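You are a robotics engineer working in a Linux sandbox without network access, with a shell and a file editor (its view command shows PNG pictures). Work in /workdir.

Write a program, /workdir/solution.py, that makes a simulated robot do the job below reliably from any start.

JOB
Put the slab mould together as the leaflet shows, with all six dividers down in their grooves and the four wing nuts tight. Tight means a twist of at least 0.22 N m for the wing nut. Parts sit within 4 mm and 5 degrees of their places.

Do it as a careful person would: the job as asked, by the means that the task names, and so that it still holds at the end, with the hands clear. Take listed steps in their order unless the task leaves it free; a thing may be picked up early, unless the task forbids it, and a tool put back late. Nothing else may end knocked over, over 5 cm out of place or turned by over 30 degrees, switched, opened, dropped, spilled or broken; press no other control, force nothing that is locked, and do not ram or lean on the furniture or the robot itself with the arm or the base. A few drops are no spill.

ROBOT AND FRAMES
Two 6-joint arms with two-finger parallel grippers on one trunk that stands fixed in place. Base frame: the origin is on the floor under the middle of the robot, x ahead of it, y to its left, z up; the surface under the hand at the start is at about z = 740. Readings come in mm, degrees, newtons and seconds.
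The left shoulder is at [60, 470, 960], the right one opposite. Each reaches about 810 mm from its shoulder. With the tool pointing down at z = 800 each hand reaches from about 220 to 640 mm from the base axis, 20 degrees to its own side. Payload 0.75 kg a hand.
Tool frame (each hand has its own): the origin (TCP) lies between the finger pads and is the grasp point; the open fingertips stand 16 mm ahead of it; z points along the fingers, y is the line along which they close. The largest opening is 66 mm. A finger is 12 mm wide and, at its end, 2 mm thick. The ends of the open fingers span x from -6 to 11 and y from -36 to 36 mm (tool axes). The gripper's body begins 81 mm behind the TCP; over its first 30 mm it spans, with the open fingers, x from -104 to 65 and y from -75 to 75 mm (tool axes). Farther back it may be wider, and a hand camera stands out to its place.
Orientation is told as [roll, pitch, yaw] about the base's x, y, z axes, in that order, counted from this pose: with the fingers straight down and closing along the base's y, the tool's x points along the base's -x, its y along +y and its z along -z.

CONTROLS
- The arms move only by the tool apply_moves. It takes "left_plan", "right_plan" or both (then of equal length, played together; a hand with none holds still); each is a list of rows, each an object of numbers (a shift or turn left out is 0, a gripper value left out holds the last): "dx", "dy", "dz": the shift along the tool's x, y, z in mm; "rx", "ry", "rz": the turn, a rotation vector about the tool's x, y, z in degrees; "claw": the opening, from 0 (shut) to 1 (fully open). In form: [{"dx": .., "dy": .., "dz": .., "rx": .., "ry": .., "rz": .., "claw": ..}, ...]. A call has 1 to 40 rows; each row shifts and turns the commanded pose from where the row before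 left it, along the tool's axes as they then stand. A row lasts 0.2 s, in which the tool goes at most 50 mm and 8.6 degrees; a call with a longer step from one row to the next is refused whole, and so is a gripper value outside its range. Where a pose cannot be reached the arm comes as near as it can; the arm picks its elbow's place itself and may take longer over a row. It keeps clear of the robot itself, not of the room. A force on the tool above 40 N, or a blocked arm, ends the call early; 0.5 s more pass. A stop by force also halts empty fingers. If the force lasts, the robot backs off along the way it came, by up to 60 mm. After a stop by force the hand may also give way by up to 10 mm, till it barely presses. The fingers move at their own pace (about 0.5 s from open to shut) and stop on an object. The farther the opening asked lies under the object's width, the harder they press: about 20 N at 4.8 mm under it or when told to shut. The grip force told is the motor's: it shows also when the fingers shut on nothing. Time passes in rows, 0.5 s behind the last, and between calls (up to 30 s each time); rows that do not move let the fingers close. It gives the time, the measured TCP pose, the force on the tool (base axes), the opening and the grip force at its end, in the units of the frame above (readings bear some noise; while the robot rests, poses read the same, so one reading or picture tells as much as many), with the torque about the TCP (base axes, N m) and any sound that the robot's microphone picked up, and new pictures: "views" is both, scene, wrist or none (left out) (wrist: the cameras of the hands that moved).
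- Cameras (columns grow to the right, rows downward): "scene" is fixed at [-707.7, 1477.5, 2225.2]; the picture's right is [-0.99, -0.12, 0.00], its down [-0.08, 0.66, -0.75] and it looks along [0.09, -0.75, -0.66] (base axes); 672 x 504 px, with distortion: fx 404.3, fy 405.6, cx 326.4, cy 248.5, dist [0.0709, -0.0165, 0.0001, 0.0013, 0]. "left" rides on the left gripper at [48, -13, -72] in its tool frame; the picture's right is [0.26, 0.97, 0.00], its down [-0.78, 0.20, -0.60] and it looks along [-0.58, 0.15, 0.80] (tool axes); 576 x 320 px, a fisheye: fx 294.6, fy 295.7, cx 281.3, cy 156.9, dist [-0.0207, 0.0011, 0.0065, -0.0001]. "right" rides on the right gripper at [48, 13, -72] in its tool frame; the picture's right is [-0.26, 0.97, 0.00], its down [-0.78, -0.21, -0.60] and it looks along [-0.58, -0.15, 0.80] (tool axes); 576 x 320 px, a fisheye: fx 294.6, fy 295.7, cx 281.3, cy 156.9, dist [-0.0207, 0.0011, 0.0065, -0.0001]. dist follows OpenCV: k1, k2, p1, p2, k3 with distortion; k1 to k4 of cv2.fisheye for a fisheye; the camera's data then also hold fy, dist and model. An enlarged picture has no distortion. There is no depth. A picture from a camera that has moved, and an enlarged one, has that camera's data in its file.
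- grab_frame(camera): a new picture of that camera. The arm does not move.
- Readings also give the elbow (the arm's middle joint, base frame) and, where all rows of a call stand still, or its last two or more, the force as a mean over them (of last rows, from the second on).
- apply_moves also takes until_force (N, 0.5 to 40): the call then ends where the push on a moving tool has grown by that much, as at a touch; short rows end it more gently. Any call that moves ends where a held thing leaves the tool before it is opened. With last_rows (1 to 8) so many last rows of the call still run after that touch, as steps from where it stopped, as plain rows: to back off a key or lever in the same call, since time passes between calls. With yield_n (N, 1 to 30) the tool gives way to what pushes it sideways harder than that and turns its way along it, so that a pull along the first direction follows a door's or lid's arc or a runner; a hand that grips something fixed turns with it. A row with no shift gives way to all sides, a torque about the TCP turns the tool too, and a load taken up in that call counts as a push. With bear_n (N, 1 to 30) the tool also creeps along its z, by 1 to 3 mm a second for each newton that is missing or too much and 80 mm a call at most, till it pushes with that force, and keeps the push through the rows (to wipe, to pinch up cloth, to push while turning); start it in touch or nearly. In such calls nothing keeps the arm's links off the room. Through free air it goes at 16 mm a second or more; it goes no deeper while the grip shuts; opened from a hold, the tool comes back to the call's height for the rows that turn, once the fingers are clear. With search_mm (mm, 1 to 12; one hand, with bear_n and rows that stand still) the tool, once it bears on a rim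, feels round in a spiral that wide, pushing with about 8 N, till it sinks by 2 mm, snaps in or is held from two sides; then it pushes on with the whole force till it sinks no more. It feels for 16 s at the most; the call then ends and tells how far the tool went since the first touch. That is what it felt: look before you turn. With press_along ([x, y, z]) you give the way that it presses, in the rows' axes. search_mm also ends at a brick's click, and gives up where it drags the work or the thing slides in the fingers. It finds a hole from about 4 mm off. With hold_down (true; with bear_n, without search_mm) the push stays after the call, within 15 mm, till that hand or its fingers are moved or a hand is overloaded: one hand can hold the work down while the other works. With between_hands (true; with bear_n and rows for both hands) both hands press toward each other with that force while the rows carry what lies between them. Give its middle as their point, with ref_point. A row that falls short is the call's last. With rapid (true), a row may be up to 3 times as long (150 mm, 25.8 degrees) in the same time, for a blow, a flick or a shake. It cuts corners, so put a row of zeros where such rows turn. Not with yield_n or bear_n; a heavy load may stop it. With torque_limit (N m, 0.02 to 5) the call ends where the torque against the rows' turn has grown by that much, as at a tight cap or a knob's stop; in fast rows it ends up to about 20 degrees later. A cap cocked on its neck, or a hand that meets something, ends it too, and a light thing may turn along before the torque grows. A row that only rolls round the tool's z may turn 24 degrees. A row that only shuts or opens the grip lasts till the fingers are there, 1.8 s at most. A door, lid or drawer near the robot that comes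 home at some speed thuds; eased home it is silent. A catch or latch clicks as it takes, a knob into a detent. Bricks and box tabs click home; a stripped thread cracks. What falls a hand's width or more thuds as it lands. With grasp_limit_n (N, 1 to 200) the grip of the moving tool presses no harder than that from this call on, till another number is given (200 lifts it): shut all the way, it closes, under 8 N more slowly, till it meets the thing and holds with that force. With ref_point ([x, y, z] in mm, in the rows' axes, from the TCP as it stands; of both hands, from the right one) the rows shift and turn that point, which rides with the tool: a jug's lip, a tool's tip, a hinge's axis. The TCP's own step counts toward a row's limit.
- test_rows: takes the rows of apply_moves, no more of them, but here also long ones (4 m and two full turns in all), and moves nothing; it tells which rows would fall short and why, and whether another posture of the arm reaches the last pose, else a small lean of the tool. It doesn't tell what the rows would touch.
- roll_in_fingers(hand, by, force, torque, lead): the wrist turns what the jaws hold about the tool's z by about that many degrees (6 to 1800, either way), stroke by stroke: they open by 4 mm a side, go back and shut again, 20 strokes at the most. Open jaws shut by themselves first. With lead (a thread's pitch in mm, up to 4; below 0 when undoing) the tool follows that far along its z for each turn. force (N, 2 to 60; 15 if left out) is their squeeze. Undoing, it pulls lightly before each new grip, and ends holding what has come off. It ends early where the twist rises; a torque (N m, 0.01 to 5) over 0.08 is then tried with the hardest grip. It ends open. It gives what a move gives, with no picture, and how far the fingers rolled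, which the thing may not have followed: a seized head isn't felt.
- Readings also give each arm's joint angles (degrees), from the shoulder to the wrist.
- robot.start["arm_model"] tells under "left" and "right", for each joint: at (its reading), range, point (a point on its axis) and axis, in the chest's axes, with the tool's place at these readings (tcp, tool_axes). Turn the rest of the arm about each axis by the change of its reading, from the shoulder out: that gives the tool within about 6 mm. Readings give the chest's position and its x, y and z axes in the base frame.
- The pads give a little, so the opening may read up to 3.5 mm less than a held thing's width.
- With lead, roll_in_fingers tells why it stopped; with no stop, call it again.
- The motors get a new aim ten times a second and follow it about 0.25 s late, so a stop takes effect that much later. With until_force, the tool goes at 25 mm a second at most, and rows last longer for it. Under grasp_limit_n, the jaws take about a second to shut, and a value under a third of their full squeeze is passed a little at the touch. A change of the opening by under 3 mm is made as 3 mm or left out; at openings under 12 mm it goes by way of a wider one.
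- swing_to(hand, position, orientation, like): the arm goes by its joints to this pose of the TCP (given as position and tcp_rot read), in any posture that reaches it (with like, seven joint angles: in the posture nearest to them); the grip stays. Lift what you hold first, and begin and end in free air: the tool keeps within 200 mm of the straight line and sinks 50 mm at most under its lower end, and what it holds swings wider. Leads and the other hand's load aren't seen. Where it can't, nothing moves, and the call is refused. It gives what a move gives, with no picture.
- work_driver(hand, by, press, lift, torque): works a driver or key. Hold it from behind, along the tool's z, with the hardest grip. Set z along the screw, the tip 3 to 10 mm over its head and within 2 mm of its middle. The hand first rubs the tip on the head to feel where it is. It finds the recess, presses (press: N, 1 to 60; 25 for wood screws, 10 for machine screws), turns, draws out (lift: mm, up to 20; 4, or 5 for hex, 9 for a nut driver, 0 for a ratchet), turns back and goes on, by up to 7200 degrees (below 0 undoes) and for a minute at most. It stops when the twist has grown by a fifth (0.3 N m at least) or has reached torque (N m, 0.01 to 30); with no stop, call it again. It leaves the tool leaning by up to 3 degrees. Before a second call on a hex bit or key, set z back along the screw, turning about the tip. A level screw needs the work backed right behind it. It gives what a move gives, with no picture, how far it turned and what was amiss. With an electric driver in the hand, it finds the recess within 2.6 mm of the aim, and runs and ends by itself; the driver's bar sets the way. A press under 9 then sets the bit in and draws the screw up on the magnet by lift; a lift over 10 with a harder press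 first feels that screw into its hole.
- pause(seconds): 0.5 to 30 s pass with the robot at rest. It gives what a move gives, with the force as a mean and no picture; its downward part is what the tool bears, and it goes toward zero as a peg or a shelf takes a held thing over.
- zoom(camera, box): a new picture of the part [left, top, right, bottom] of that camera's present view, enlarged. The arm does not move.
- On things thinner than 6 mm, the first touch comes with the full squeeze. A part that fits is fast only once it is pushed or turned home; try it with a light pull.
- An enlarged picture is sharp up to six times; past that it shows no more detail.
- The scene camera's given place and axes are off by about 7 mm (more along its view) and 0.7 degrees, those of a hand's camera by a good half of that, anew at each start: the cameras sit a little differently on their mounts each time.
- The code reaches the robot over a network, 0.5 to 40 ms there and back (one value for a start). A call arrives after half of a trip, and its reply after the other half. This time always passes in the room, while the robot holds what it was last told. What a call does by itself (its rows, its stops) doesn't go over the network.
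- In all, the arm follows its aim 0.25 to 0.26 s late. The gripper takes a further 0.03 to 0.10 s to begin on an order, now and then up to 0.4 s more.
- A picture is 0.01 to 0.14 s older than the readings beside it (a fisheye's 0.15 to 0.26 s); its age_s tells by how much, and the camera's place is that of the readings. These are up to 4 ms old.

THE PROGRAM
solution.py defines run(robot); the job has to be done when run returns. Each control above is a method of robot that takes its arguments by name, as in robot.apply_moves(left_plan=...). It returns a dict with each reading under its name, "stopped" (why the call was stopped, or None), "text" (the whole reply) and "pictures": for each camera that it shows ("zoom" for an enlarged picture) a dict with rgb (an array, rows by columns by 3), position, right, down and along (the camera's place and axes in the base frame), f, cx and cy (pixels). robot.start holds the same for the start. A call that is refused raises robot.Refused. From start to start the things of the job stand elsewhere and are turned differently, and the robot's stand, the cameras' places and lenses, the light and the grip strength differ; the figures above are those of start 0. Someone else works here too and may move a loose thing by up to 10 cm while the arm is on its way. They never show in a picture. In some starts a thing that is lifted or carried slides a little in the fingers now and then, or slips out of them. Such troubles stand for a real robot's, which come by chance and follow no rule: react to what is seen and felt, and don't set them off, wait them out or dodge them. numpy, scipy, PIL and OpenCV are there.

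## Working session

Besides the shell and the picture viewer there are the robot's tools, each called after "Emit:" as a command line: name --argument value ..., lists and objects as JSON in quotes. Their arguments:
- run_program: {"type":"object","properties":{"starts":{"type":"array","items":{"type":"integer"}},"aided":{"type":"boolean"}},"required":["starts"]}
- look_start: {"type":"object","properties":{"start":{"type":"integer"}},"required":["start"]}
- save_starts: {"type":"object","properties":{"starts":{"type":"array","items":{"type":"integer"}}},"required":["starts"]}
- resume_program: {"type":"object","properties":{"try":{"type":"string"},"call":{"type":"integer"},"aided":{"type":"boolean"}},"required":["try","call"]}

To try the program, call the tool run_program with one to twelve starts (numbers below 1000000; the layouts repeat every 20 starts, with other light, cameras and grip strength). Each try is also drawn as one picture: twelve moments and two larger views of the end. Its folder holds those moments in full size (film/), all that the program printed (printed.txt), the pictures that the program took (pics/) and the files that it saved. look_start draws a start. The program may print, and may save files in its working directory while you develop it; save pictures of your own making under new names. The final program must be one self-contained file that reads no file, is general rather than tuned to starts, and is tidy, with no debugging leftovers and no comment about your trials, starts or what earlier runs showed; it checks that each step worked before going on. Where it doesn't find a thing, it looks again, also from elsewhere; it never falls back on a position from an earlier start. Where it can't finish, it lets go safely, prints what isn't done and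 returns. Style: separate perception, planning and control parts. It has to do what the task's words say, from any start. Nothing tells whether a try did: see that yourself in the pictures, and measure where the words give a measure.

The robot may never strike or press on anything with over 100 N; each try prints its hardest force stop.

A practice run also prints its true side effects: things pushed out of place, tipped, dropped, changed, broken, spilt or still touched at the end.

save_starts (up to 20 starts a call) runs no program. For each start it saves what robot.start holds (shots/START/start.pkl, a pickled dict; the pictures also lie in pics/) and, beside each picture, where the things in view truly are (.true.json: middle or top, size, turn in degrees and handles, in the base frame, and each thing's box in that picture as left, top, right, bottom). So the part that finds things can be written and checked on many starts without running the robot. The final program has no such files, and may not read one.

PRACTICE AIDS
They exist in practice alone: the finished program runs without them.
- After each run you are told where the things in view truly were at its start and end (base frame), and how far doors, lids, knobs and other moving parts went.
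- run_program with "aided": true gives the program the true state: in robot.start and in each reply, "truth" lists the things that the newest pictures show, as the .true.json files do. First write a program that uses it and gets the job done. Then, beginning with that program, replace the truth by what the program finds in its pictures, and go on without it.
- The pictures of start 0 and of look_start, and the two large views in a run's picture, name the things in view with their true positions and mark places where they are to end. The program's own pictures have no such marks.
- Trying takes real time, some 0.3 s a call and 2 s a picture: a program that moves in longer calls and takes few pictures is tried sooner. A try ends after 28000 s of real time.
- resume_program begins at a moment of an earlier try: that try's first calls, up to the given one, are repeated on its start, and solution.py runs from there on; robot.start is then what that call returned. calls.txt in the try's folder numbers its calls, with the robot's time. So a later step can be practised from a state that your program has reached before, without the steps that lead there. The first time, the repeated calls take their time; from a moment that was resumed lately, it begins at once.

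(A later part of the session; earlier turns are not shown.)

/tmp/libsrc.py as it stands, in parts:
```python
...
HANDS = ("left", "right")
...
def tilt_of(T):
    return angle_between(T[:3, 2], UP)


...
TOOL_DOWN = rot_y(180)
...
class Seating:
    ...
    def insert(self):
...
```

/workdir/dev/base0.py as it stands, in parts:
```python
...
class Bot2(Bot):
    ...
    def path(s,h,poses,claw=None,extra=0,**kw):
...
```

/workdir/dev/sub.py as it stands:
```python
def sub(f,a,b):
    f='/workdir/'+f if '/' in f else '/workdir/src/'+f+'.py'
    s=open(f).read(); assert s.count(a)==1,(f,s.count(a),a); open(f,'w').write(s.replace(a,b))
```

```bash
cd /workdir; python3 - <<'E'
import sys; sys.path.insert(0,'/workdir/dev')
from sub import sub
sub('l_grips','''    takings = seatings + [(200 + strain, hand, grip) for strain, grip in passing_grips(kind) for hand in HANDS]
''','''    takings = seatings + [(200 + strain / 2 + abs(tilt_of(grip @ TOOL_DOWN) - 32), hand, grip)
                          for strain, grip in passing_grips(kind) for hand in HANDS]
''')
E
grep -v "   fit" runs/029_start103/trace.txt | awk -F'[# ]' '$2>=35 && $2<=440' | cut -c1-200 | head -120; cat src/m_drive.py src/n_hands.py
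```

```text
#35 front 195.75 back 598.4967611596508 ('base', array([466.4, 109.8])) ('wall holder', array([409. , 413.5])) ('divider holder', array([ 405.9, -201.6]))
#35 CHECKPOINT  ['survey'] t 73.8
#38 spot [324. 326. 758.] nut #0 [330.  342.4 757. ] tilt 90 yaw -105 roll -3 
#39 spot [340. 396. 758.] nut #1 [339.9 396.4 761.9] tilt 0 yaw -4 roll -0 
#40 spot [284. 400. 758.] nut #2 [283.1 401.  761.9] tilt 0 yaw -5 roll 0 
#41 spot [272. 326. 758.] nut #3 [270.1 323.1 748.9] tilt 90 yaw 88 roll -29 
#44 sight False nut #3 [272.1 324.1 750. ] tilt 89 yaw 87 roll -30  in tool [-50.6  15.6 105.9] gap 66.0
#45 spot [270. 323. 749.] nut #3 [272.7 323.2 749.6] tilt 89 yaw 87 roll 22 
#48 sight True nut #3 [272.2 324.4 750.3] tilt 90 yaw 87 roll 22  in tool [-55.2  15.5  99.7] gap 66.0
#48 == take left nut #3 wing askew 90 lean 0
#51 sight True nut #3 [272.9 323.6 751.2] tilt 89 yaw 87 roll 19  in tool [15.4  2.3 61.8] gap 37.9
#54 sight True nut #3 [273.  323.4 751.1] tilt 89 yaw 87 roll 19  in tool [16.5 -0.7 16.2] gap 38.2
#59 stayed 0.8 [0.5, -2.8, -3.8]
#62 sight True nut #3 [273.4 322.8 780.4] tilt 88 yaw 94 roll 18  in tool [17.9  0.6 18. ] gap 19.2
#62 set down [285. 362. 759.] tilt 91 lean 20
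#65 sight True nut #3 [285.7 354.  786.2] tilt 91 yaw 8 roll -0  in tool [17.9  0.6 17.9] gap 19.2
#74 spot [287. 350. 759.] nut #3 [285.  349.7 758.7] tilt 90 yaw 7 roll 17 
#74 right_nut True nut #3
#74 CHECKPOINT  ['gathering the nuts'] t 122.7
#95 hauled to [405. 111.  75.] at [398. 111.] 73.4 {'left': ((139.0, -95.0), np.float64(-53.496847276698745), 0), 'right': ((-139.0, 95.0), np.float64(69.80008085359637), 0)}
#110 hauled to [405. 111.  75.] at [409. 109.] 76.7 {'left': ((139.0, -95.0), np.float64(-58.234198958089), 0), 'right': ((-139.0, 95.0), np.float64(66.14605087355892), 0)}
#127 hauled to [410. 114.  72.] at [410. 113.] 72.8 {'left': ((139.0, -95.0), np.float64(47.558203365642875), 0), 'right': ((-139.0, 95.0), np.float64(33.96945329310221), 0)}
#127 CHECKPOINT  ['placing the base'] t 200.4
#127 == carry side #2 left [ 0.  0. 26.] faces [-0.14  0.   -0.99] side #2 [414.8 435.3 775. ] yaw -5 pitch 0 roll -0 tilt 0 
#134 clasp left side #2 gap 19.2
#141 check ends [-0.3  5.5 82.4 -0.3  3.3 85.5] lag [0. 0. 0.] pad [-0.7  0.2 25.4] lean -8.4 gap 19.2  72.4
#144 check ends [ 0.5 -1.  64.2  0.5 -0.  64.3] lag [0. 0. 0.] pad [-0.7  0.2 25.4] lean -8.4 gap 19.2  73.0
#146 peck 0 [ 0.4 -0.7 69.   0.4 -0.7 68. ]
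#149 check ends [-0.7 -0.5 58.9 -0.7 -0.1 60.3] lag [-0.2 -1.   6.1] pad [-0.8  0.1 25.5] lean -8.5 gap 19.2  72.9
#153 check ends [-0.9 -0.8 70.4 -0.9 -0.7 69.9] lag [0. 0. 0.] pad [-0.8  0.1 25.5] lean -8.4 gap 19.2  72.8
#156 peck 1 [-0.2 -1.5 68.9 -0.2 -0.2 68.3]
#159 check ends [-0.3 -0.5 54.3 -0.3 -0.7 54.5] lag [ 0.4 -0.   0.2] pad [-0.8  0.1 25.5] lean -8.3 gap 19.2  72.8
#165 check ends [ 0.1 -0.3  0.2  0.1 -0.6  0.1] lag [0.8 0.5 3.4] pad [-0.8  0.1 25.5] lean -8.1 gap 19.2  72.8
#165 lowered True
#171 released side #2 [0.2 0.7 0.  0.2 0.1 0. ]
#171 CHECKPOINT  ['side -'] t 253.7
#171 == carry side #3 left [ 0.  0. 26.] faces [ 0.  0. -1.] side #3 [418.3 485.5 775. ] yaw -5 pitch -0 roll 0 tilt 0 
#179 clasp left side #3 gap 19.2
#186 check ends [ 0.7 -4.5 86.7  0.7 -1.6 86.4] lag [0. 0. 0.] pad [ 1.5  0.  26.3] lean 0.3 gap 19.2  -106.7
#189 check ends [ 1.3  3.2 69.   1.3  1.3 69.8] lag [0. 0. 0.] pad [ 1.4  0.  26.3] lean 0.3 gap 19.2  -107.6
#190 peck 0 [-0.4  0.9 65.3 -0.4 -0.3 66.1]
#193 check ends [ 0.2 -0.8 54.6  0.2  0.9 54.6] lag [-0.  -0.2  0.7] pad [ 1.4  0.  26.3] lean 0.3 gap 19.2  -106.9
#199 check ends [-0.  -0.5  0.2 -0.  -0.5  0.8] lag [0.1 0.1 3.2] pad [ 1.4  0.  26.4] lean 0.0 gap 19.2  -107.2
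#199 lowered True
#205 released side #3 [-0.1 -0.6  0.  -0.1 -0.3  0. ]
#205 CHECKPOINT  ['side +'] t 297.1
#205 == carry end #0 left [ 0.  0. 26.] faces [ 0.07  0.   -1.  ] end #0 [461.5 341.3 775. ] yaw -5 pitch -0 roll -0 tilt 0 
#211 clasp left end #0 gap 11.0
#218 check ends [-5.6 -1.4 75.  -5.6 -1.5 74. ] lag [0. 0. 0.] pad [ 0.6 -0.1 25.7] lean 3.4 gap 11.0  -17.3
#221 check ends [ 3.4 -0.1 59.1  3.4 -0.  60.7] lag [0. 0. 0.] pad [ 0.7 -0.  25.5] lean 3.4 gap 11.0  -17.2
#224 peck 0 [ 1.1 -0.1 56.3  1.1 -0.  56.6]
#227 check ends [-0.1 -0.4 40.2 -0.1 -0.6 41. ] lag [-0.1 -0.5 -1. ] pad [ 0.7 -0.  25.5] lean 3.4 gap 11.0  -17.3
#232 check ends [-0.  -0.3  0.2 -0.  -0.7  0.1] lag [-0.2 -0.5  3. ] pad [ 0.6 -0.1 25.6] lean 3.8 gap 11.0  -17.3
#232 lowered True
#238 released end #0 [ 0.  -0.2  0.   0.  -0.3  0. ]
#238 CHECKPOINT  ['end -'] t 338.9
#238 == carry end #1 left [ 0.  0. 26.] faces [ 0.  0. -1.] end #1 [465.1 385.2 775. ] yaw -5 pitch -0 roll -0 tilt 0 
#245 clasp left end #1 gap 11.0
#252 check ends [-2.9  0.  81.  -2.9  0.9 77.6] lag [0. 0. 0.] pad [ 0.3  0.  24.8] lean -0.3 gap 11.0  163.1
#255 check ends [-0.2  1.  55.5 -0.2  0.8 55.1] lag [0. 0. 0.] pad [ 0.4  0.1 24.8] lean -0.0 gap 11.0  162.7
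#256 peck 0 [-0.2  0.6 55.  -0.2  0.1 54.9]
#259 check ends [ 0.4 -0.7 41.4  0.4 -0.1 42.4] lag [ 2.1 -0.6  2.3] pad [ 0.1  0.1 25.1] lean -0.3 gap 11.0  162.9
#264 check ends [-1.9  0.   1.1 -1.9 -0.2  0.2] lag [ 1.8 -0.5  4.1] pad [ 0.2  0.1 25. ] lean -0.4 gap 11.0  162.7
#264 lowered True
#270 released end #1 [-1.5 -0.6  0.  -1.5 -0.2  0. ]
#270 CHECKPOINT  ['end +'] t 381.4
#270 == carry long #0 right [-8.  0. 26.] faces [ 0.47 -0.   -0.88] long #0 [ 413.6 -100.6  775. ] yaw -4 pitch 0 roll 0 tilt 0 
#280 clasp right long #0 gap 3.1
#288 check ends [-5.  -1.  74.  -6.1 -0.6 51.4] lag [0. 0. 0.] pad [-8.4 -0.5 20.4] lean 29.3 gap 3.1  72.4
#291 check ends [-4.  -3.5 52.4 -4.  -3.8 52.9] lag [0. 0. 0.] pad [-9.4 -0.6 20.9] lean 27.8 gap 3.1  72.3
#294 peck 0 [ 0.8 -0.3 53.1  0.8 -0.8 54. ]
#297 check ends [ 1.9 -1.2 25.4  0.7  1.2 48.7] lag [-0.2 -0.9  1.2] pad [-6.8 -0.8 27.4] lean 22.1 gap 3.1  73.0
#297 sweep
#300 check ends [ 3.8 -0.1 11.1  0.6  3.  49.1] lag [-1.1 -0.1 -0.9] pad [-6.7 -1.  27.1] lean 18.1 gap 3.1  73.1
#300 sweep
#303 check ends [ 3.1 -0.1  8.   0.9  3.6 38.9] lag [-1.1  2.3  0.5] pad [-7.  -1.1 27.2] lean 20.1 gap 3.1  73.1
#304 PRINT long 0: the right hand can't reach far enough
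#304 CHECKPOINT trouble ['end +'] t 442.9
#305 pass long #0 held [-7. -1. 27.] faces [ 0.34 -0.01 -0.94] to [92.  0. 26.] faces [-0.21  0.   -0.98] [299. -42. 850.]
#320 clasp left long #0 gap 3.1
#322 pass long #0 held [92.  0. 27.] faces [-0.21 -0.   -0.98] to [-8.  0. 26.] faces [ 0.47 -0.   -0.88] [300. -41. 850.]
#334 clasp right long #0 gap 3.1
#341 check ends [-5.5  5.8 63.5 -6.5  8.3 42.5] lag [0. 0. 0.] pad [-7.9 -0.6 33.9] lean 31.9 gap 3.1  72.5
#344 check ends [-0.2 -1.7 50.8 -0.3 -0.4 55.6] lag [0. 0. 0.] pad [-8.4 -0.7 33.9] lean 30.4 gap 3.1  72.2
#347 peck 0 [ 0.  -0.6 54.5  0.  -0.9 54.3]
#350 check ends [ 0.3 -0.1 42.6  0.3  0.4 44.2] lag [-0.1  0.1  1.4] pad [-7.9 -0.8 33.7] lean 30.1 gap 3.1  72.0
#355 check ends [-0.8 -0.8 -1.8 -0.8 -2.  -1.4] lag [ 0.7 -1.   1.5] pad [-7.8 -0.8 34.1] lean 30.1 gap 3.1  71.7
#355 lowered True
#361 released long #0 [-0.5  0.2  0.  -0.5 -0.9  0. ]
#361 CHECKPOINT  ['long 0'] t 521.4
#361 == carry long #1 right [ 0.  0. 26.] faces [ 0.47 -0.   -0.88] long #1 [ 411.6 -140.2  775. ] yaw -4 pitch -0 roll -0 tilt 0 
#372 clasp right long #1 gap 3.1
#378 check ends [-0.1  0.2 61.8 -0.8 -0.8 44. ] lag [0. 0. 0.] pad [-0.7 -1.  29.7] lean 29.8 gap 3.1  71.8
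#381 check ends [-2.4 -0.6 50.3 -2.4  0.6 54.1] lag [0. 0. 0.] pad [ 1.5 -1.1 29.4] lean 28.6 gap 3.1  72.4
#384 peck 0 [ 0.1 -1.6 56.3  0.1 -0.8 56.1]
#387 check ends [ 0.5 -1.5 41.3  0.5 -1.7 41.2] lag [ 1.3  0.3 -0.9] pad [ 1.2 -1.1 28.9] lean 28.7 gap 3.1  72.3
#392 check ends [ 0.3 -1.4 -0.5  0.2 -1.8 -3.5] lag [ 2.  -0.3  0.7] pad [ 1.1 -1.1 29.2] lean 29.1 gap 3.1  72.4
#392 lowered True
#398 released long #1 [ 1.2 -0.   0.   1.2  0.2  0. ]
#398 CHECKPOINT  ['long 1'] t 579.5
#398 == carry short #3 right [-46.   0.  26.] faces [ 0.41  0.   -0.91] short #3 [ 406.2 -220.4  775. ] yaw -4 pitch 0 roll -0 tilt 0 
#406 clasp right short #3 gap 3.1
#413 check ends [ 1.9 -1.6 69.5  1.9  0.9 71.2] lag [0. 0. 0.] pad [-43.1   0.7  18.8] lean 15.8 gap 3.1  -16.6
#416 check ends [-1.2  0.4 56.5 -1.2  0.9 52.5] lag [0. 0. 0.] pad [-42.3   0.7  19.7] lean 17.1 gap 3.1  -17.3
#419 peck 0 [ 0.4 -0.7 56.3  0.4 -0.5 57.2]
#422 check ends [-0.5  0.7 41.2 -0.5  1.1 45.1] lag [-0.7 -0.6 -2.7] pad [-42.3   0.8  17.3] lean 15.7 gap 3.1  -17.1
#422 sweep
#425 check ends [-3.3  1.3 37.6 -3.4  2.5 33.4] lag [-0.3  2.2  2.9] pad [-40.9   0.7  19.4] lean 18.2 gap 3.1  -17.1
#429 check ends [-7.5  1.5 13.  -7.7  2.8  5.4] lag [-3.   3.8  8.1] pad [-38.7   0.9  23.8] lean 20.7 gap 3.1  -17.1
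#433 check ends [-5.8  1.8  4.2 -5.8  2.2  3.4] lag [-4.3  3.1  6.6] pad [-37.9   0.9  23.8] lean 20.9 gap 3.1  -17.5
#433 lowered True
#439 released short #3 [ 1.4  0.4  0.   1.4  0.5 -0. ]
#439 CHECKPOINT  ['short 0'] t 636.4
#439 == carry short #2 right [-74.   0.  26.] faces [ 0.14 -0.   -0.99] short #2 [ 408.1 -181.1  775. ] yaw -4 pitch 0 roll 0 tilt 0 
# ----------------------------------------------------------------------------
# Control: moving the hands in the believed world
# ----------------------------------------------------------------------------

PLAY = np.array([0.26, 0.55, 0.36, 0.06, 0.04, 0.24])
ROW_KEYS = ("dx", "dy", "dz", "rx", "ry", "rz")


class Trouble(Exception):
    """A step that did not work."""


class Moved(Trouble):
    """A thing that is not where it was believed to be."""

    def __init__(self, name):
        super().__init__(f"the {name} is not where it was")
        self.name = name


class Dropped(Trouble):
    """A part that has left the fingers."""

    def __init__(self, name):
        super().__init__(f"the {name} has slipped out of the hand")
        self.name = name


class Driver:
    """Keeps each arm's aim ahead of its goal by the droop and friction that the readings show."""

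    def __init__(self, robot, belief):
        self.robot, self.belief, self.reply = robot, belief, robot.start
        self.goal = {hand: belief.joints[hand].copy() for hand in HANDS}
        self.lead = {hand: np.zeros(6) for hand in HANDS}
        self.drag = {hand: np.zeros(6) for hand in HANDS}
        self.aim = {hand: read_pose(robot.start, hand) for hand in HANDS}
        self.adrift = set(HANDS)

    def note(self, reply):
        self.reply = reply
        self.belief.follow(reply)
        return reply

    def anchor(self, hand):
        """Give the arm the aim that is kept here as an absolute one, so that the two agree."""
        aim = self.aim[hand]
        turn = Rotation.from_matrix((aim @ TOOL_DOWN)[:3, :3]).as_euler("xyz", degrees=True)
        self.adrift.discard(hand)
        try:
            self.note(self.robot.swing_to(hand=hand, position=aim[:3, 3].tolist(), orientation=turn.tolist(),
                                          like=list(self.reply[hand + "_joint angles"])))
        except self.robot.Refused:
            return
        self.rebase(hand)

    def rebase(self, hand):
        """Take the place where the arm has come to rest as its goal."""
        self.lead[hand] = self.lead[hand] + self.goal[hand] - self.belief.joints[hand]
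        self.goal[hand] = self.belief.joints[hand].copy()

    def intended(self, hand):
        """Where the hand would be if nothing held it back."""
        return self.belief.arms[hand].forward(self.belief.true_joints(hand, self.goal[hand]))

    def line(self, hand, *poses):
        """Readings along straight lines from the intended pose through these poses."""
        path, start = [self.goal[hand]], self.intended(hand)
        for end in poses:
            step = to_vector(inv(start) @ end)
            count = int(max(norm(step[:3]) / 12, norm(step[3:]) / 4)) + 1
            for k in range(1, count + 1):
                q = self.belief.readings_for(hand, blend(start, end, k / count))
                if q is None:
                    raise Trouble(f"the {hand} hand can't reach far enough")
                q[5] = path[-1][5] + wrap(q[5] - path[-1][5])
                path.append(q)
            start = end

    def timing(self, paths, speed, turn):
        """The readings wanted in each row, easing in and out."""
        spans = {}
        for hand, path in paths.items():
            poses = [self.belief.arms[hand].forward(q) for q in path]
            steps = np.array([to_vector(inv(A) @ B) for A, B in zip(poses, poses[1:])])
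            spans[hand] = np.r_[0, np.cumsum(np.maximum(norm(steps[:, :3]) / speed, norm(steps[:, 3:]) / turn) + 1e-9)]
        longest = max(span[-1] for span in spans.values())
        count = int(np.ceil(longest + min(longest, 1.4)))
        pace = np.minimum(np.minimum(np.arange(1, count + 1) * 0.6, np.arange(count, 0, -1) * 0.45), 1)
        share = np.cumsum(pace) / pace.sum()
        return {hand: np.array([np.interp(share * spans[hand][-1], spans[hand], joint) for joint in path.T]).T
                for hand, path in paths.items()}

    def move(self, paths, speed=36.0, turn=7.0, **how):
        return self.play(self.timing(paths, speed, turn), **how)

    def play(self, goals, claws=None, rest=2, touching=False, push=None, **options):
        """Send one row for each goal. push: hand -> force that it is to exert through these rows."""
        claws = claws or {}
        count = max([len(rows) for rows in goals.values()] + [0]) + rest
        plans, rapid = {}, False
        for hand in {*goals, *claws}:
            arm, rows = self.belief.arms[hand], []
            for q in goals.get(hand, []):
                drag = np.clip(self.drag[hand] + (q - self.goal[hand]) / 0.04, -1, 1)
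                self.lead[hand] = self.lead[hand] + PLAY * (drag - self.drag[hand])
                self.goal[hand], self.drag[hand] = q, drag
                T = arm.forward(q + self.lead[hand] + arm.yielding(q, (push or {}).get(hand)))
                step = to_vector(inv(self.aim[hand]) @ T)
                rapid |= norm(step[:3]) > 49.5 or norm(step[3:]) > 8.5
                rows.append(dict(zip(ROW_KEYS, map(float, step))))
                self.aim[hand] = T
            rows += [{"dx": 0.0} for _ in range(count - len(rows))]
            if hand in claws:
                rows[0]["claw"] = float(np.clip(claws[hand] / MAX_GAP, 0, 1))
            plans[hand + "_plan"] = rows
        if rapid:
            options["rapid"] = True
        for first in range(0, count, 40):
            if not self.send({key: rows[first:first + 40] for key, rows in plans.items()}, options):
                for hand in {*goals, *claws}:
                    self.lose_aim(hand)
                return False
        if not touching:
            for hand in goals:
                self.rebase(hand)
        return True

    def send(self, plans, options):
        """True if the rows ran to their end."""
        try:
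            reply = self.note(self.robot.apply_moves(**plans, **options))
        except self.robot.Refused:
            return False
        return not reply["stopped"] and "out of reach" not in reply["text"]

    def roll(self, hand, rows, **options):
        """Send rows that only work the grip or roll the tool about its axis. True if they ran to their end."""
        if not self.send({hand + "_plan": rows}, options):
            self.lose_aim(hand)
            return False
        angle = sum(row.get("rz", 0) for row in rows)
        self.aim[hand] = self.aim[hand] @ rot_z(angle)
        self.goal[hand] = self.goal[hand] + self.belief.arms[hand].mirror * angle * np.eye(6)[5]
        self.rebase(hand)
        return True

    def lose_aim(self, hand):
        """After a stop the arm goes on from about where it stands."""
        self.aim[hand], self.goal[hand] = read_pose(self.reply, hand), self.belief.joints[hand].copy()
        self.adrift.add(hand)

    def go(self, hand, *poses, claw=None, **how):
        return self.move({hand: self.line(hand, *poses)}, claws=None if claw is None else {hand: claw}, **how)

    def shiver(self, hand, poses):
        """Go through these poses, one in each row, in touch with something."""
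        rows = [self.belief.readings_for(hand, T) for T in poses]
        if any(q is None for q in rows):
            raise Trouble(f"the {hand} hand can't reach far enough")
        self.play({hand: unwound([self.goal[hand], *rows])[1:]}, touching=True)

    def lag(self, hand):
        """How far the hand is held back from its intended place."""
        return (self.belief.pose(hand) - self.intended(hand))[:3, 3]

    def grip(self, hand, opening, rest=4):
        self.play({}, {hand: opening}, rest)
        return self.belief.gap[hand]
# ----------------------------------------------------------------------------
# Control: looking, travelling and settling
# ----------------------------------------------------------------------------

BEARING_FORCE = 8.0


class Hands(Driver):
    """The driver with eyes."""

    def __init__(self, robot, belief):
        super().__init__(robot, belief)
        self.lens = {hand: View(robot.start["pictures"][hand], hand) for hand in HANDS}
        for hand, view in self.lens.items():
            Fit(belief, [view], [hand + " finger+", hand + " finger-"]).commit()
            self.anchor(hand)

    def play(self, *rows, **how):
        """Move, and make sure that the hands still hold their parts."""
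        done = super().play(*rows, **how)
        for hand in HANDS:
            name = self.load_of(hand)
            if name and self.belief.gap[hand] < 0.35 * THICKNESS.get(self.belief.bodies[name].kind, HUB_HEIGHT):
                self.belief.forget(name)
                raise Dropped(name)
        return done

    def view(self, hand):
        return View(self.robot.grab_frame(camera=hand)["pictures"][hand], hand)

    def close_up(self, hand, point, radius):
        """An enlarged view of what lies within a radius of a point."""
        lens = self.lens[hand]
        local = apply(inv(self.belief.pose(lens.camera)), point)
        half = np.clip(radius * lens.focal[0] / norm(local), 48, lens.size[1] / 2 - 1)
        centre = np.clip(lens.project(local), half, lens.size - 1 - half)
        box = [float(x) for x in (*(centre - half), *(centre + half))]
        return View(self.robot.zoom(camera=hand, box=box)["pictures"]["zoom"], hand)

    def see(self, *views, only=None):
        """Update the belief from views, unless they show that the base or a holder has been moved."""
        boards = [name for name in SLOTS if name in self.belief.visible() and only in (None, name)]
        sought = only and [name for root in (only, *HANDS) for name in family(self.belief, root)]
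        fit = Fit(self.belief, views, sought)
        if any(amiss(fit, board) for board in boards):
            for board in boards:
                self.belief.loosen(board, (6, 6, 0, 0, 0, 2))
            fit = Fit(self.belief, views, sought)
        for board in boards:
            if amiss(fit, board):
                raise Moved(board)
        fit.commit()
        return fit

    def look(self, hand):
        return self.see(self.view(hand))

    def load_of(self, hand):
        """The name of the part that a hand holds, or None."""
        return next((name for name in self.belief.children(hand) if self.belief.bodies[name].kind in LOOSE), None)

    def load_points(self, hand, pitch):
        """Points on what a hand holds, in the tool's frame."""
        body = self.belief.bodies.get(self.load_of(hand))
        return np.zeros((0, 3)) if body is None else apply(body.local, body_points(body.mesh, pitch))

    def crosses(self, hand, path):
        """Whether a path comes too near the other arm."""
        other, load = OTHER[hand], self.load_points(hand, 50)
        there = arm_balls(self.belief, other, self.goal[other], self.load_points(other, 50))
        gaps = [balls_apart(arm_balls(self.belief, hand, q, load), there) for q in path]
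        return min(gaps) < min(10, gaps[0] - 10)

    def travel(self, targets, claws=None, wary=True):
        """Take hands over everything on the table to new poses. A nut stays low: it would bounce far if it fell."""
        gentle = any(self.load_of(hand) for hand in targets)
        floor = Room(self.belief).tops.max() + (24 if gentle else 16)
        paths = {}
        for hand, T in targets.items():
            if ease(self.belief, hand, T) < -5:
                raise Trouble(f"a place is out of the {hand} hand's reach")
            points = np.r_[hand_points(self.belief.gap[hand]), self.load_points(hand, 16)]
            way = (self.belief, hand, self.goal[hand], T, points)
            path = low_route(*way) if self.load_of(hand) in nuts_of(self.belief) else None
            paths[hand] = route(*way, floor) if path is None else path
            if wary and len(targets) == 1 and self.crosses(hand, paths[hand]):
                self.park(OTHER[hand])
        if not self.move(paths, speed=28.0 if gentle else 36.0, claws=claws):
            raise Trouble("an arm was stopped on its way")
        for hand in self.adrift & set(targets):
            if self.belief.pose(hand)[2, 3] > floor + 60:
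                self.anchor(hand)

    def park(self, *hands):
        targets = {hand: tool_pose((290, self.belief.arms[hand].shoulder[1], 980), 0) for hand in hands}
        targets = {hand: T for hand, T in targets.items() if norm((T - self.belief.pose(hand))[:3, 3]) > 30}
        if targets:
            self.travel(targets, {hand: MAX_GAP for hand in targets if not self.load_of(hand)}, wary=False)

    def nearer(self, point):
        return min(HANDS, key=lambda hand: norm(self.belief.arms[hand].shoulder - point))

    def view_of(self, hand, point, distance, swerve=0, leans=STEEP):
        """Go to look at a point from a distance, heading this far off the line from the shoulder."""
        ahead = bearing(self.belief.arms[hand].shoulder, point)
        T = viewpoint(self.belief, hand, point, itertools.product(
            ahead + swerve * np.array((1, 0.6, 0.3, 0)), (leans, STEEP, FLAT), (distance, min(distance, 270))))
        self.travel({hand: T}, None if self.load_of(hand) else {hand: MAX_GAP})
        return self.view(hand)

    def attend(self, hand, point):
        """Bring the idle hand to where it watches the other one's work at a point."""
        inward = -np.sign(self.belief.arms[hand].shoulder[1])
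        T = viewpoint(self.belief, hand, point, [(inward * heading, leans, distance)
                                                 for leans in ((16, 22, 10, 28, 34), FLAT)
                                                 for heading in (68, 60, 76) for distance in (430, 490)])
        if norm((T - self.belief.pose(hand))[:3, 3]) > 55 or self.belief.gap[hand] < MAX_GAP - 5:
            self.travel({hand: T}, {hand: MAX_GAP})
            self.look(hand)

    def miss(self, hand, T):
        """The shift and turn, in world axes, that would take the hand to a pose."""
        now = self.belief.pose(hand)
        return np.r_[(T - now)[:3, 3], now[:3, :3] @ to_vector(inv(now) @ T)[3:]]

    def bears(self, hand):
        """Whether a hand at rest presses on something under it."""
        return self.reply[hand + "_ft_force"][2] > BEARING_FORCE

    def settle(self, hand, T, within=1.0, tries=4, upright=1.5):
        """Nudge the hand till it reads as being at a pose. upright: the slack in height.

        Where it meets something, it stays just above that. Gives how much too high it stays.
        """
        stayed = 0.0
        for attempt in range(tries + 1):
            miss = self.miss(hand, shift(z=stayed) @ T)
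            if self.bears(hand):
                stayed += max(-miss[2], 0) + 0.8
            elif attempt == tries or norm(miss[:2]) < within and abs(miss[2]) < upright and norm(miss[3:]) < 0.6 * within:
                break
            self.go(hand, shift(z=stayed) @ T, rest=1)
        return stayed

    def approach(self, hand, T, within=1.2, rise=26.0):
        """Come down to a pose among other things, lining up this high above it first."""
        above = raised(T, rise)
        self.go(hand, above, rest=1)
        self.settle(hand, above, 2.0, upright=5)
        if self.go(hand, T, speed=14, touching=True, rest=1) and self.lag(hand)[2] < 13:
            self.rebase(hand)
            if self.settle(hand, T, within) < 4.5 and self.miss(hand, T)[2] > -4.5:
                return
        self.go(hand, above, speed=14)
        raise Trouble(f"the {hand} hand met something on its way down")

    def retreat(self, hand):
        """Lift a hand, with the part that it holds, out from among the things.

        An empty one opens first, and backs away from a part in the other hand.
        """
        if not self.load_of(hand) and 1.5 < self.belief.gap[hand] < 22:
            self.grip(hand, self.belief.gap[hand] + 14)
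        beside = apply(inv(self.belief.pose(hand)) @ self.belief.pose(OTHER[hand]), self.load_points(OTHER[hand], 16))
        if not self.load_of(hand) and (norm(beside) < 45).any():
            self.go(hand, self.belief.pose(hand) @ shift(z=-HOVER), speed=15)
        points = np.r_[hand_points(self.belief.gap[hand]), self.load_points(hand, 16)]
        rise = Room(self.belief).tops.max() + 16 - apply(self.belief.pose(hand), points)[:, 2].min()
        if rise > 0:
            self.withdraw(hand, rise, speed=10)

    def withdraw(self, hand, rise, speed=15.0):
        """Go straight up from where the hand is, as far as its reach allows."""
        self.go(hand, pulled_in(self.belief.arms[hand], shift(z=rise) @ self.belief.pose(hand)), speed=speed)
```

```bash
cd /workdir; cat src/r_nuts.py; for s in 107:985:1045 116:865:925; do IFS=: read n a b <<< "$s"; echo "== $n"; grep -v "   fit" runs/029_start$n/trace.txt | awk -F'[# ]' -v a=$a -v b=$b '$2>=a && $2<=b' | cut -c1-200; done
```

```text
# ----------------------------------------------------------------------------
# Control: taking, righting and screwing down nuts
# ----------------------------------------------------------------------------

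STUD_RISE = STUD_TOP - MOULD_TOP
TWIST_SEATED, TWIST_TIGHT = 0.16, 0.48
SWING_OPENING, LOWEST_GRIP = 62.0, 21.5


def spot_nut(hands, hand, name, spot):
    """Search for a nut around a point, and enter it in the belief. True if there is one."""
    belief = hands.belief
    if name in belief.bodies:
        belief.forget(name)
    fit = find_nut(belief, hands.close_up(hand, spot, 45), spot, name)
    if fit is not None:
        fit.commit()
        belief.adopt(fit.belief)
    return fit is not None


def sight_nut(hands, hand, name, spread, least=0.5):
    """Measure a nut that may have moved a little. True if it shows."""
    belief = hands.belief
    belief.loosen(name, spread, NUT_MIDDLE)
    fit = Fit(belief, [hands.close_up(hand, middle_of(belief, name), 38)])
    if showing(fit, [name])[1] > least:
        fit.commit()
        return True
    return False


def inspect_nut(hands, name):
    """Look closely at a fallen nut from two sides, as one view leaves its height and roll in doubt."""
    belief = hands.belief
    hand = hands.nearer(middle_of(belief, name))
    for swerve, spread in ((-55, (2.5, 2.5, 2.5, 5, 5, 8)), (55, np.full(6, 0.2))):
        point = middle_of(belief, name)
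        hands.see(hands.view_of(hand, point, 215, swerve, SLANT))
        if not sight_nut(hands, hand, name, spread) and not spot_nut(hands, hand, name, point):
            raise Moved(name)


def take_nut(hands, hand, name, hold, grip):
    belief = hands.belief
    opening, least, most, middle = NUT_HOLDS[hold]
    spread = np.array((0.8, 0.8, 0.1, 0, 0, 2) if hold == "hub" else (0.6, 0.6, 0.6, 1.5, 1.5, 3))
    hands.travel({hand: raised(belief.pose(name) @ grip, 45)}, {hand: opening})
    hands.look(hand)
    if not sight_nut(hands, hand, name, spread):
        spot_nut(hands, hand, name, middle_of(belief, name))
        raise Moved(name)
    belief.failed_grips.append(belief.pose(name) @ grip)
    hands.approach(hand, belief.pose(name) @ grip, 1.0)
    sight_nut(hands, hand, name, spread / 2, 0.4)
    hands.settle(hand, belief.pose(name) @ grip, 1.0, upright=0.9)
    if not least < hands.grip(hand, 0) < most:
        belief.forget(name)
        if belief.gap[hand] > 1.5:
            hands.go(hand, shift(z=1) @ belief.pose(hand), claw=opening, rest=4)
        raise Trouble(f"the {hand} hand did not get hold of the {name}")
    belief.failed_grips.pop()
    local = inv(belief.pose(hand)) @ belief.pose(name)
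    local = shift(y=-apply(local, middle)[1]) @ local
    belief.put(name, "nut", hand, local @ rot_z(180 * (local[0, 0] > 0)), np.zeros(6))
    hands.withdraw(hand, 30, speed=10)
    check_held_nut(hands, hand, name, (0.7, 0.3, 0.4, 1.5, 1.5, 3) if hold == "hub" else (1.2, 1.2, 1.5, 4, 4, 5))


def check_held_nut(hands, hand, name, spread):
    if not (sight_nut(hands, hand, name, spread) or sight_nut(hands, hand, name, (2, 2, 2, 10, 10, 10))):
        raise Trouble(f"the {name} has slipped in the {hand} hand")


def set_nut_down(hands, hand, name, place):
    """Put a held nut down in the pose that place() gives, and see how it has come to rest."""
    belief = hands.belief

    def target(rise):
        return shift(z=rise) @ place() @ inv(belief.bodies[name].local)

    hands.travel({hand: target(30)})
    hands.look(hand)
    check_held_nut(hands, hand, name, (0.5, 0.5, 0.4, 2, 2, 2))
    hands.go(hand, target(4), speed=12)
    hands.settle(hand, target(3), 1.0)
    hands.go(hand, target(-1.2), speed=4, touching=True)
    spot = middle_of(belief, name)
    belief.forget(name)
    hands.grip(hand, max(belief.gap[hand] + 14, 36))
    hands.withdraw(hand, 45, speed=10)
    if not spot_nut(hands, hand, name, spot):
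        raise Trouble(f"the {name} did not stay where it was put")


def roll_rows(angle, step):
    count = int(abs(angle) / step) + 1
    return [{"rz": float(angle / count)}] * count


class Screwing:
    """Sets a nut on a stud and runs it down. Turns are headings counted from straight ahead of the shoulder."""

    FIRST_TURN, LAST_TURN = 155.0, -85.0

    def __init__(self, hands, hand, name, stud):
        self.hands, self.belief, self.hand, self.name, self.stud = hands, hands.belief, hand, name, stud
        self.ahead = bearing(self.belief.arms[hand].shoulder, self.foot())

    def foot(self):
        """Where the stud comes out of the wall."""
        return apply(self.belief.pose("base"), (*self.stud, MOULD_TOP))

    def turn(self):
        return wrap(yaw_of(self.belief.pose(self.hand) @ TOOL_DOWN) - self.ahead)

    def offset(self):
        """Where the nut is, counted from its place on the wall."""
        return self.belief.pose(self.name)[:3, 3] - self.foot()

    def at(self, height, turn, aside=(0, 0)):
        """The hand's pose with the nut that it holds this high over the wall."""
        local = self.belief.bodies[self.name].local
        return planar(*self.foot() + (*aside, height), self.ahead + turn + yaw_of(TOOL_DOWN @ local)) @ inv(local)

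    def check(self, slip):
        nudge_mould(self.belief)
        self.hands.look(self.hand)
        check_held_nut(self.hands, self.hand, self.name, np.multiply(slip, (1, 0.2, 0.7, 1, 3, 3)))

    def feel(self, width):
        """Rub the nut lightly on the stud's end, steering by the readings, till it sinks."""
        aside, height = np.zeros(2), STUD_RISE + 2.5
        for _ in range(6):
            poses = []
            for k in range(12):
                height = max(height - 0.5, STUD_RISE - 5)
                shiver = width * (k < 11) * np.array([np.sin(k * np.pi / 2), np.sin(k * np.pi / 2.7)])
                poses.append(self.at(height, self.FIRST_TURN, aside + shiver))
            self.hands.shiver(self.hand, poses)
            if self.offset()[2] < STUD_RISE - 2.5:
                self.hands.go(self.hand, self.at(STUD_RISE - 8, self.FIRST_TURN), speed=2, touching=True)
                return
            if self.offset()[2] < STUD_RISE + 1.5:
                aside = np.clip(aside - 0.8 * self.offset()[:2], -5, 5)

    def start(self):
        """Put the held nut on the stud and give it its first turn under a light push."""
        hands, hand = self.hands, self.hand
        hands.travel({hand: self.at(STUD_RISE + 20, self.FIRST_TURN)})
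        self.check(0.6)
        for attempt in range(5):
            hands.go(hand, self.at(STUD_RISE + 5, self.FIRST_TURN), speed=8)
            self.check(0.2)
            hands.settle(hand, self.at(STUD_RISE + 3, self.FIRST_TURN), 0.7, upright=1.2)
            self.feel(1.0 + 0.4 * attempt)
            self.check(0.8)
            if self.offset()[2] < STUD_RISE - 3 and norm(self.offset()[:2]) < 2.5:
                break
            hands.withdraw(hand, STUD_RISE + 8 - self.offset()[2], speed=6)
        else:
            raise Trouble(f"the {self.name} does not go onto its stud")
        height = self.offset()[2]
        turns = np.linspace(self.FIRST_TURN, self.LAST_TURN, 4)[1:]
        hands.go(hand, *(self.at(height - 2.5, turn) for turn in turns), touching=True)
        self.rest_on_stud(height - 0.5, 1.0)
        hands.go(hand, self.belief.pose(hand), touching=True, rest=0)

    def rest_on_stud(self, height, doubt):
        """Enter the nut as sitting on the stud, its wings across the fingers."""
        local = planar(*self.stud, MOULD_TOP + height, self.ahead + self.turn() - yaw_of(self.belief.pose("base")))
        self.belief.put(self.name, "nut", "base", local, (0.15, 0.15, doubt, 0.3, 0.3, 7))

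    def sight(self):
        """Measure the mould, and how the nut stands on its stud."""
        hands, belief, fits = self.hands, self.belief, []
        nudge_mould(belief, 5.0)
        hands.look(self.hand)
        belief.loosen(self.name, (0, 0, 0.5, 0, 0, 9))
        view = hands.close_up(self.hand, middle_of(belief, self.name), 38)
        for turn in (0, 20, -20, 45, -45, 70, -70, 90):
            twin = belief.copy()
            twin.bodies[self.name].local = twin.bodies[self.name].local @ rot_z(turn)
            fits.append(Fit(twin, [view]))
            if showing(fits[-1], [self.name])[1] > 0.65:
                break
        fit = max(fits, key=lambda fit: showing(fit, [self.name])[1])
        if showing(fit, [self.name])[1] < 0.4:
            raise Trouble(f"the {self.name} does not show on its stud")
        fit.commit()
        belief.adopt(fit.belief)

    def poised(self, turn):
        """The hand's pose for a grip on the hub, with the fingertips well clear of the wall."""
        rise = max(self.offset()[2] + HUB_GRIP_Z, LOWEST_GRIP)
        return tool_pose(self.foot() + rise * UP, self.ahead + turn)

    def wing_turn(self):
        """The turn, far back, at which the fingers stand beside the wings."""
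        return wrap(yaw_of(self.belief.pose(self.name)) - self.ahead - 50, 180) + 50

    def regrip(self, looking):
        """Open, line up over the stud, go back and shut on the hub again. True if it is held."""
        hands, hand = self.hands, self.hand
        hands.grip(hand, SWING_OPENING, 2)
        hands.rebase(hand)
        if looking or norm(hands.miss(hand, self.poised(self.turn()))[:2]) > 2.5:
            self.sight()
        hands.settle(hand, self.poised(self.turn()), 1.3, upright=1.3)
        hands.roll(hand, roll_rows(self.turn() - self.wing_turn(), 23) + [{"rz": 0.0}, {"claw": 0.0}])
        return -3.5 < self.belief.gap[hand] - 2 * HUB_RADIUS < 1.0

    def twist(self):
        return self.hands.reply[self.hand + "_wrist_torque"][2]

    def stroke(self):
        """Turn forward as far as the wrist goes. True if the nut resists."""
        angle = self.turn() - self.LAST_TURN
        free = self.hands.roll(self.hand, roll_rows(angle, 19), torque_limit=TWIST_SEATED)
        self.rest_on_stud(max(self.offset()[2] - angle / 360, 0), 0.6)
        return not free or self.twist() > 2 * TWIST_SEATED

    def tighten(self):
        """Turn on in small steps. True once the twist is surely enough."""
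        twists = [0.0]
        while len(twists) < 13 and min(twists[-2:]) < TWIST_TIGHT:
            self.hands.roll(self.hand, [{"rz": 4.0}] + [{"rz": 0.0}] * 3)
            twists.append(self.twist())
        self.rest_on_stud(self.offset()[2], 1.0)
        return min(twists[-2:]) >= TWIST_TIGHT and self.belief.gap[self.hand] > HUB_HEIGHT

    def run_down(self):
        """Turn the nut that sits on the stud till it is tight on the wall."""
        hands, hand, misses = self.hands, self.hand, 0
        if norm(hands.miss(hand, self.poised(0))[:3]) > 15:
            hands.travel({hand: shift(z=45) @ self.poised(0)}, {hand: SWING_OPENING})
            self.sight()
            hands.approach(hand, self.poised(0))
        for count in range(36):
            if not self.regrip(count % 4 == 0 or misses > 0):
                misses += 1
                if misses > 3:
                    raise Trouble(f"the {hand} hand does not get hold of the {self.name}")
                continue
            misses = 0
            if self.stroke() and self.tighten():
                break
        else:
            raise Trouble(f"the {self.name} does not get tight")
        hands.grip(hand, SWING_OPENING, 2)
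        hands.withdraw(hand, 30)
        self.sight()
        if self.offset()[2] > 2.5:
            raise Trouble(f"the {self.name} is tight above the wall")
== 107
#985 sight True nut #3 [398.4 303.6 791.8] tilt 1 yaw 0 roll -1  in tool [0.7 0.3 5.3] gap 15.9
#988 sight True nut #3 [518.5 164.8 849.9] tilt 1 yaw 122 roll 1  in tool [1.  0.2 4.8] gap 15.9
#988 on stud [ 0.5  2.3 30. ] lag [0. 0. 0.]
#991 sight True nut #3 [518.1 161.5 837.5] tilt 0 yaw 121 roll -0  in tool [0.9 0.2 4.9] gap 15.9
#991 on stud [ 0.4 -1.1 17.6] lag [0. 0. 0.]
#1000 sight True nut #3 [517.  162.5 826.7] tilt 0 yaw 123 roll -0  in tool [0.8 0.1 4.9] gap 15.9
#1000 on stud [-0.5 -0.1  6.8] lag [-0.4  0.1  3. ]
#1005 sight h 5.6 turn -85 off [-0.6 -0.2 22.8] nut #3 [517.6 162.2 825.5] tilt 0 yaw -116 roll -0 
#1012 PRINT wing nut 4: the nut #3 does not show on its stud
#1012 CHECKPOINT trouble ['wing nut 3'] t 1533.7
#1016 sight h 5.4 turn 0 off [-1.4 -0.7 67.3] nut #3 [516.4 164.5 825.2] tilt 0 yaw -117 roll -0 
#1023 sight h 5.8 turn 0 off [-0.1  0.  21.9] nut #3 [515.7 163.9 825.7] tilt 0 yaw -117 roll -0 
#1041 regrip False 95 gap 5.2 [-4.3 -9.  25.8]
#1044 sight h 4.3 turn 95 off [-5.2 -8.3 26.1] nut #3 [516.8 164.  824.2] tilt 0 yaw -120 roll 0 
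== 116
#868 sight h 3.6 turn -85 off [-0.8  2.3 22.5] nut #2 [271.5 -81.1 823.5] tilt 0 yaw -21 roll -0 
#874 sight h 3.2 turn -85 off [-2.9  0.  21.6] nut #2 [273.1 -83.5 823.1] tilt 0 yaw -23 roll -0 
#893 PRINT wing nut 3: the nut #2 does not show on its stud
#893 CHECKPOINT trouble ['wing nut 2'] t 1313.3
#897 sight h 1.8 turn 0 off [ 1.6  0.3 67.2] nut #2 [271.2 -84.3 821.7] tilt 0 yaw -22 roll -0 
#902 sight h 1.8 turn 0 off [ 0.7 -0.5 21.2] nut #2 [271.5 -84.2 821.7] tilt 0 yaw -22 roll -0 
#916 !! apply_moves: ['stopped in row 9 (right hand): the torque grew by the amount asked; the commanded pose is now the measured one']
#916 stroke True -0.25 -50 gap 14.8 [-1.7 -1.  22. ]
#925 tighten True 0.66 -84 gap 15.0 [-1.5 -1.  22. ]
```

```bash
cd /workdir; awk -F'[# ]' '$2>=1000 && $2<=1016' runs/029_start107/trace.txt | cut -c1-220; echo; awk -F'[# ]' '$2>=874 && $2<=897' runs/029_start116/trace.txt | cut -c1-220; ls runs/029_start107/o101* runs/029_start116/o089*; cat dev/dbg.py | head -120
```

```text
#1000    fit base:95/0.46 end #1:101/0.70 long #1:19/0.05 nut #3:99/0.91 side #3:108/0.40 wall holder:85/0.87 z2 12
#1000 sight True nut #3 [517.  162.5 826.7] tilt 0 yaw 123 roll -0  in tool [0.8 0.1 4.9] gap 15.9
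#1000 on stud [-0.5 -0.1  6.8] lag [-0.4  0.1  3. ]
#1004    fit base:157/0.85 end #1:48/0.65 long #0:27/1.00 long #1:58/0.97 nut #3:66/0.83 short #4:61/0.87 short #5:63/0.84 side #3:56/0.55 z2 24
#1005    fit base:232/0.89 end #1:103/0.73 long #1:79/0.95 nut #3:104/0.82 short #5:146/0.88 side #3:97/0.38 z2 90
#1005 sight h 5.6 turn -85 off [-0.6 -0.2 22.8] nut #3 [517.6 162.2 825.5] tilt 0 yaw -116 roll -0 
#1011    fit base:151/0.90 divider holder:13/1.00 end #1:47/0.60 long #0:27/1.00 long #1:55/0.98 nut #3:66/0.80 short #4:61/0.87 short #5:67/0.87 side #3:58/0.53 z2 16
#1012 PRINT wing nut 4: the nut #3 does not show on its stud
#1012 CHECKPOINT trouble ['wing nut 3'] t 1533.7
#1015    fit base:10/0.90 end #1:33/0.55 long #1:37/0.86 nut #3:57/0.93 short #3:21/0.90 short #4:43/0.95 short #5:49/0.63 side #3:58/0.83 wall holder:77/0.99 z2 15
#1016    fit base:46/0.96 end #1:92/0.38 nut #3:116/0.96 side #3:146/0.64 z2 53
#1016 sight h 5.4 turn 0 off [-1.4 -0.7 67.3] nut #3 [516.4 164.5 825.2] tilt 0 yaw -117 roll -0 

#874    fit base:145/0.99 divider holder:147/0.95 end #0:104/0.63 nut #2:113/0.92 side #2:127/0.65 side #3:12/1.00 z2 33
#874 sight h 3.2 turn -85 off [-2.9  0.  21.6] nut #2 [273.1 -83.5 823.1] tilt 0 yaw -23 roll -0 
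#892    fit base:71/1.00 divider holder:90/1.00 end #0:67/0.51 long #1:21/0.90 nut #0:29/0.86 nut #2:64/0.95 short #2:35/0.54 short #3:45/0.69 side #2:84/0.81 side #3:19/0.95 z2 11
#893 PRINT wing nut 3: the nut #2 does not show on its stud
#893 CHECKPOINT trouble ['wing nut 2'] t 1313.3
#896    fit divider holder:27/0.81 end #0:50/0.72 end #1:47/0.70 long #0:75/0.99 long #1:86/0.91 nut #2:53/0.91 short #2:78/0.76 short #3:80/0.72 short #4:50/0.90 side #2:100/0.73 side #3:49/0.94 z2 41
#897    fit base:309/0.57 end #0:149/0.79 long #1:13/0.08 nut #2:113/0.97 short #2:54/0.81 side #2:230/0.49 z2 84
#897 sight h 1.8 turn 0 off [ 1.6  0.3 67.2] nut #2 [271.2 -84.3 821.7] tilt 0 yaw -22 roll -0 
runs/029_start107/o1011_0.jpg
runs/029_start107/o1015_0.jpg
runs/029_start107/o1016_0.jpg
runs/029_start116/o0892_0.jpg
runs/029_start116/o0896_0.jpg
runs/029_start116/o0897_0.jpg
np.set_printoptions(suppress=True,precision=2,linewidth=170)
def overlay(belief,view,scale=2,gamma=1.0,sought=None,spacing=3):
    meshes={n:belief.bodies[n].mesh for n in belief.visible()}
    frames={n:belief.frame(n) for n in [*meshes,view.camera]}
    e=Edges(view,frames,meshes,set(meshes if sought is None else sought),spacing)
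    im=view.rgb[...,::-1].astype('f4')*min(6,max(1,130/view.level))
    im=cv2.resize((255*(np.clip(im,0,255)/255)**gamma).astype('u1'),None,fx=scale,fy=scale,interpolation=cv2.INTER_CUBIC)
    if len(e.pixels):
        o,s=e.peaks(4,2); m=pull(o,s,np.zeros(len(o)),1.5*np.hypot(.8,e.blur))[2]
        for p,k in zip(e.pixels,m):
            x,y=np.round((p+.5)*scale-.5).astype(int); im[y:y+2-(scale<1.5),x:x+2-(scale<1.5)]=(0,200,0) if k>.25 else (0,0,255)
    return im
def truth_of(folder):
    import json
    th={}
    for f in glob.glob(folder+'/pics/*.true.json'):
        for t in json.load(open(f))['things']: th[(t['name'],tuple(t['centre']))]=t
    return list(th.values())
def seed_from_truth(b,things,spread=(1,1,0,0,0,.6)):
    get=lambda n:[t for t in things if t['name']==n]
    t=get('slab mould base')[0]; b.put('base','base',None,planar(*t['centre'][:2],TABLE_Z,t['yaw']),spread)
    s=sorted(get('mould side'),key=lambda t:t['centre'][1])[0]
    b.put('wall holder','wall holder',None,planar(*s['centre'][:2],TABLE_Z,s['yaw'])@shift(0,-20,0),spread)
    s=sorted(get('long divider'),key=lambda t:t['centre'][1])[0]
    b.put('divider holder','divider holder',None,planar(*s['centre'][:2],TABLE_Z,s['yaw'])@shift(0,-60,0),spread)
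    for holder,slots in (('wall holder',WALL_SLOTS),('divider holder',DIVIDER_SLOTS)):
        for i,(k,x,y) in enumerate(slots): b.put(f'{k} {i}',k,holder,shift(x,y,HOLDER_FLOOR),(.5,.5,0,.5,0,.2))
def ortho(belief,view,T,xs,ys,res):
    X,Y=np.meshgrid(np.arange(xs[0],xs[1],res),np.arange(ys[1],ys[0],-res))
    px=view.project(apply(inv(belief.pose(view.camera))@T,np.stack([X,Y,0*X],-1)))
    im=cv2.remap(view.rgb[...,::-1],px.astype('f4'),None,cv2.INTER_CUBIC)
    st=10 if res>.09 else 5
    for x in range(int(np.ceil(xs[0]/st))*st,int(xs[1]),st):
        u=int(round((x-xs[0])/res)); cv2.line(im,(u,0),(u,6),(0,0,255),1)
        if x%(2*st)==0: cv2.putText(im,str(x),(u-10,18),0,.35,(0,0,255),1)
    for y in range(int(np.ceil(ys[0]/st))*st,int(ys[1]),st):
        v=int(round((ys[1]-y)/res)); cv2.line(im,(0,v),(6,v),(0,0,255),1)
        if y%(2*st)==0: cv2.putText(im,str(y),(8,v+4),0,.35,(0,0,255),1)
    return im
```

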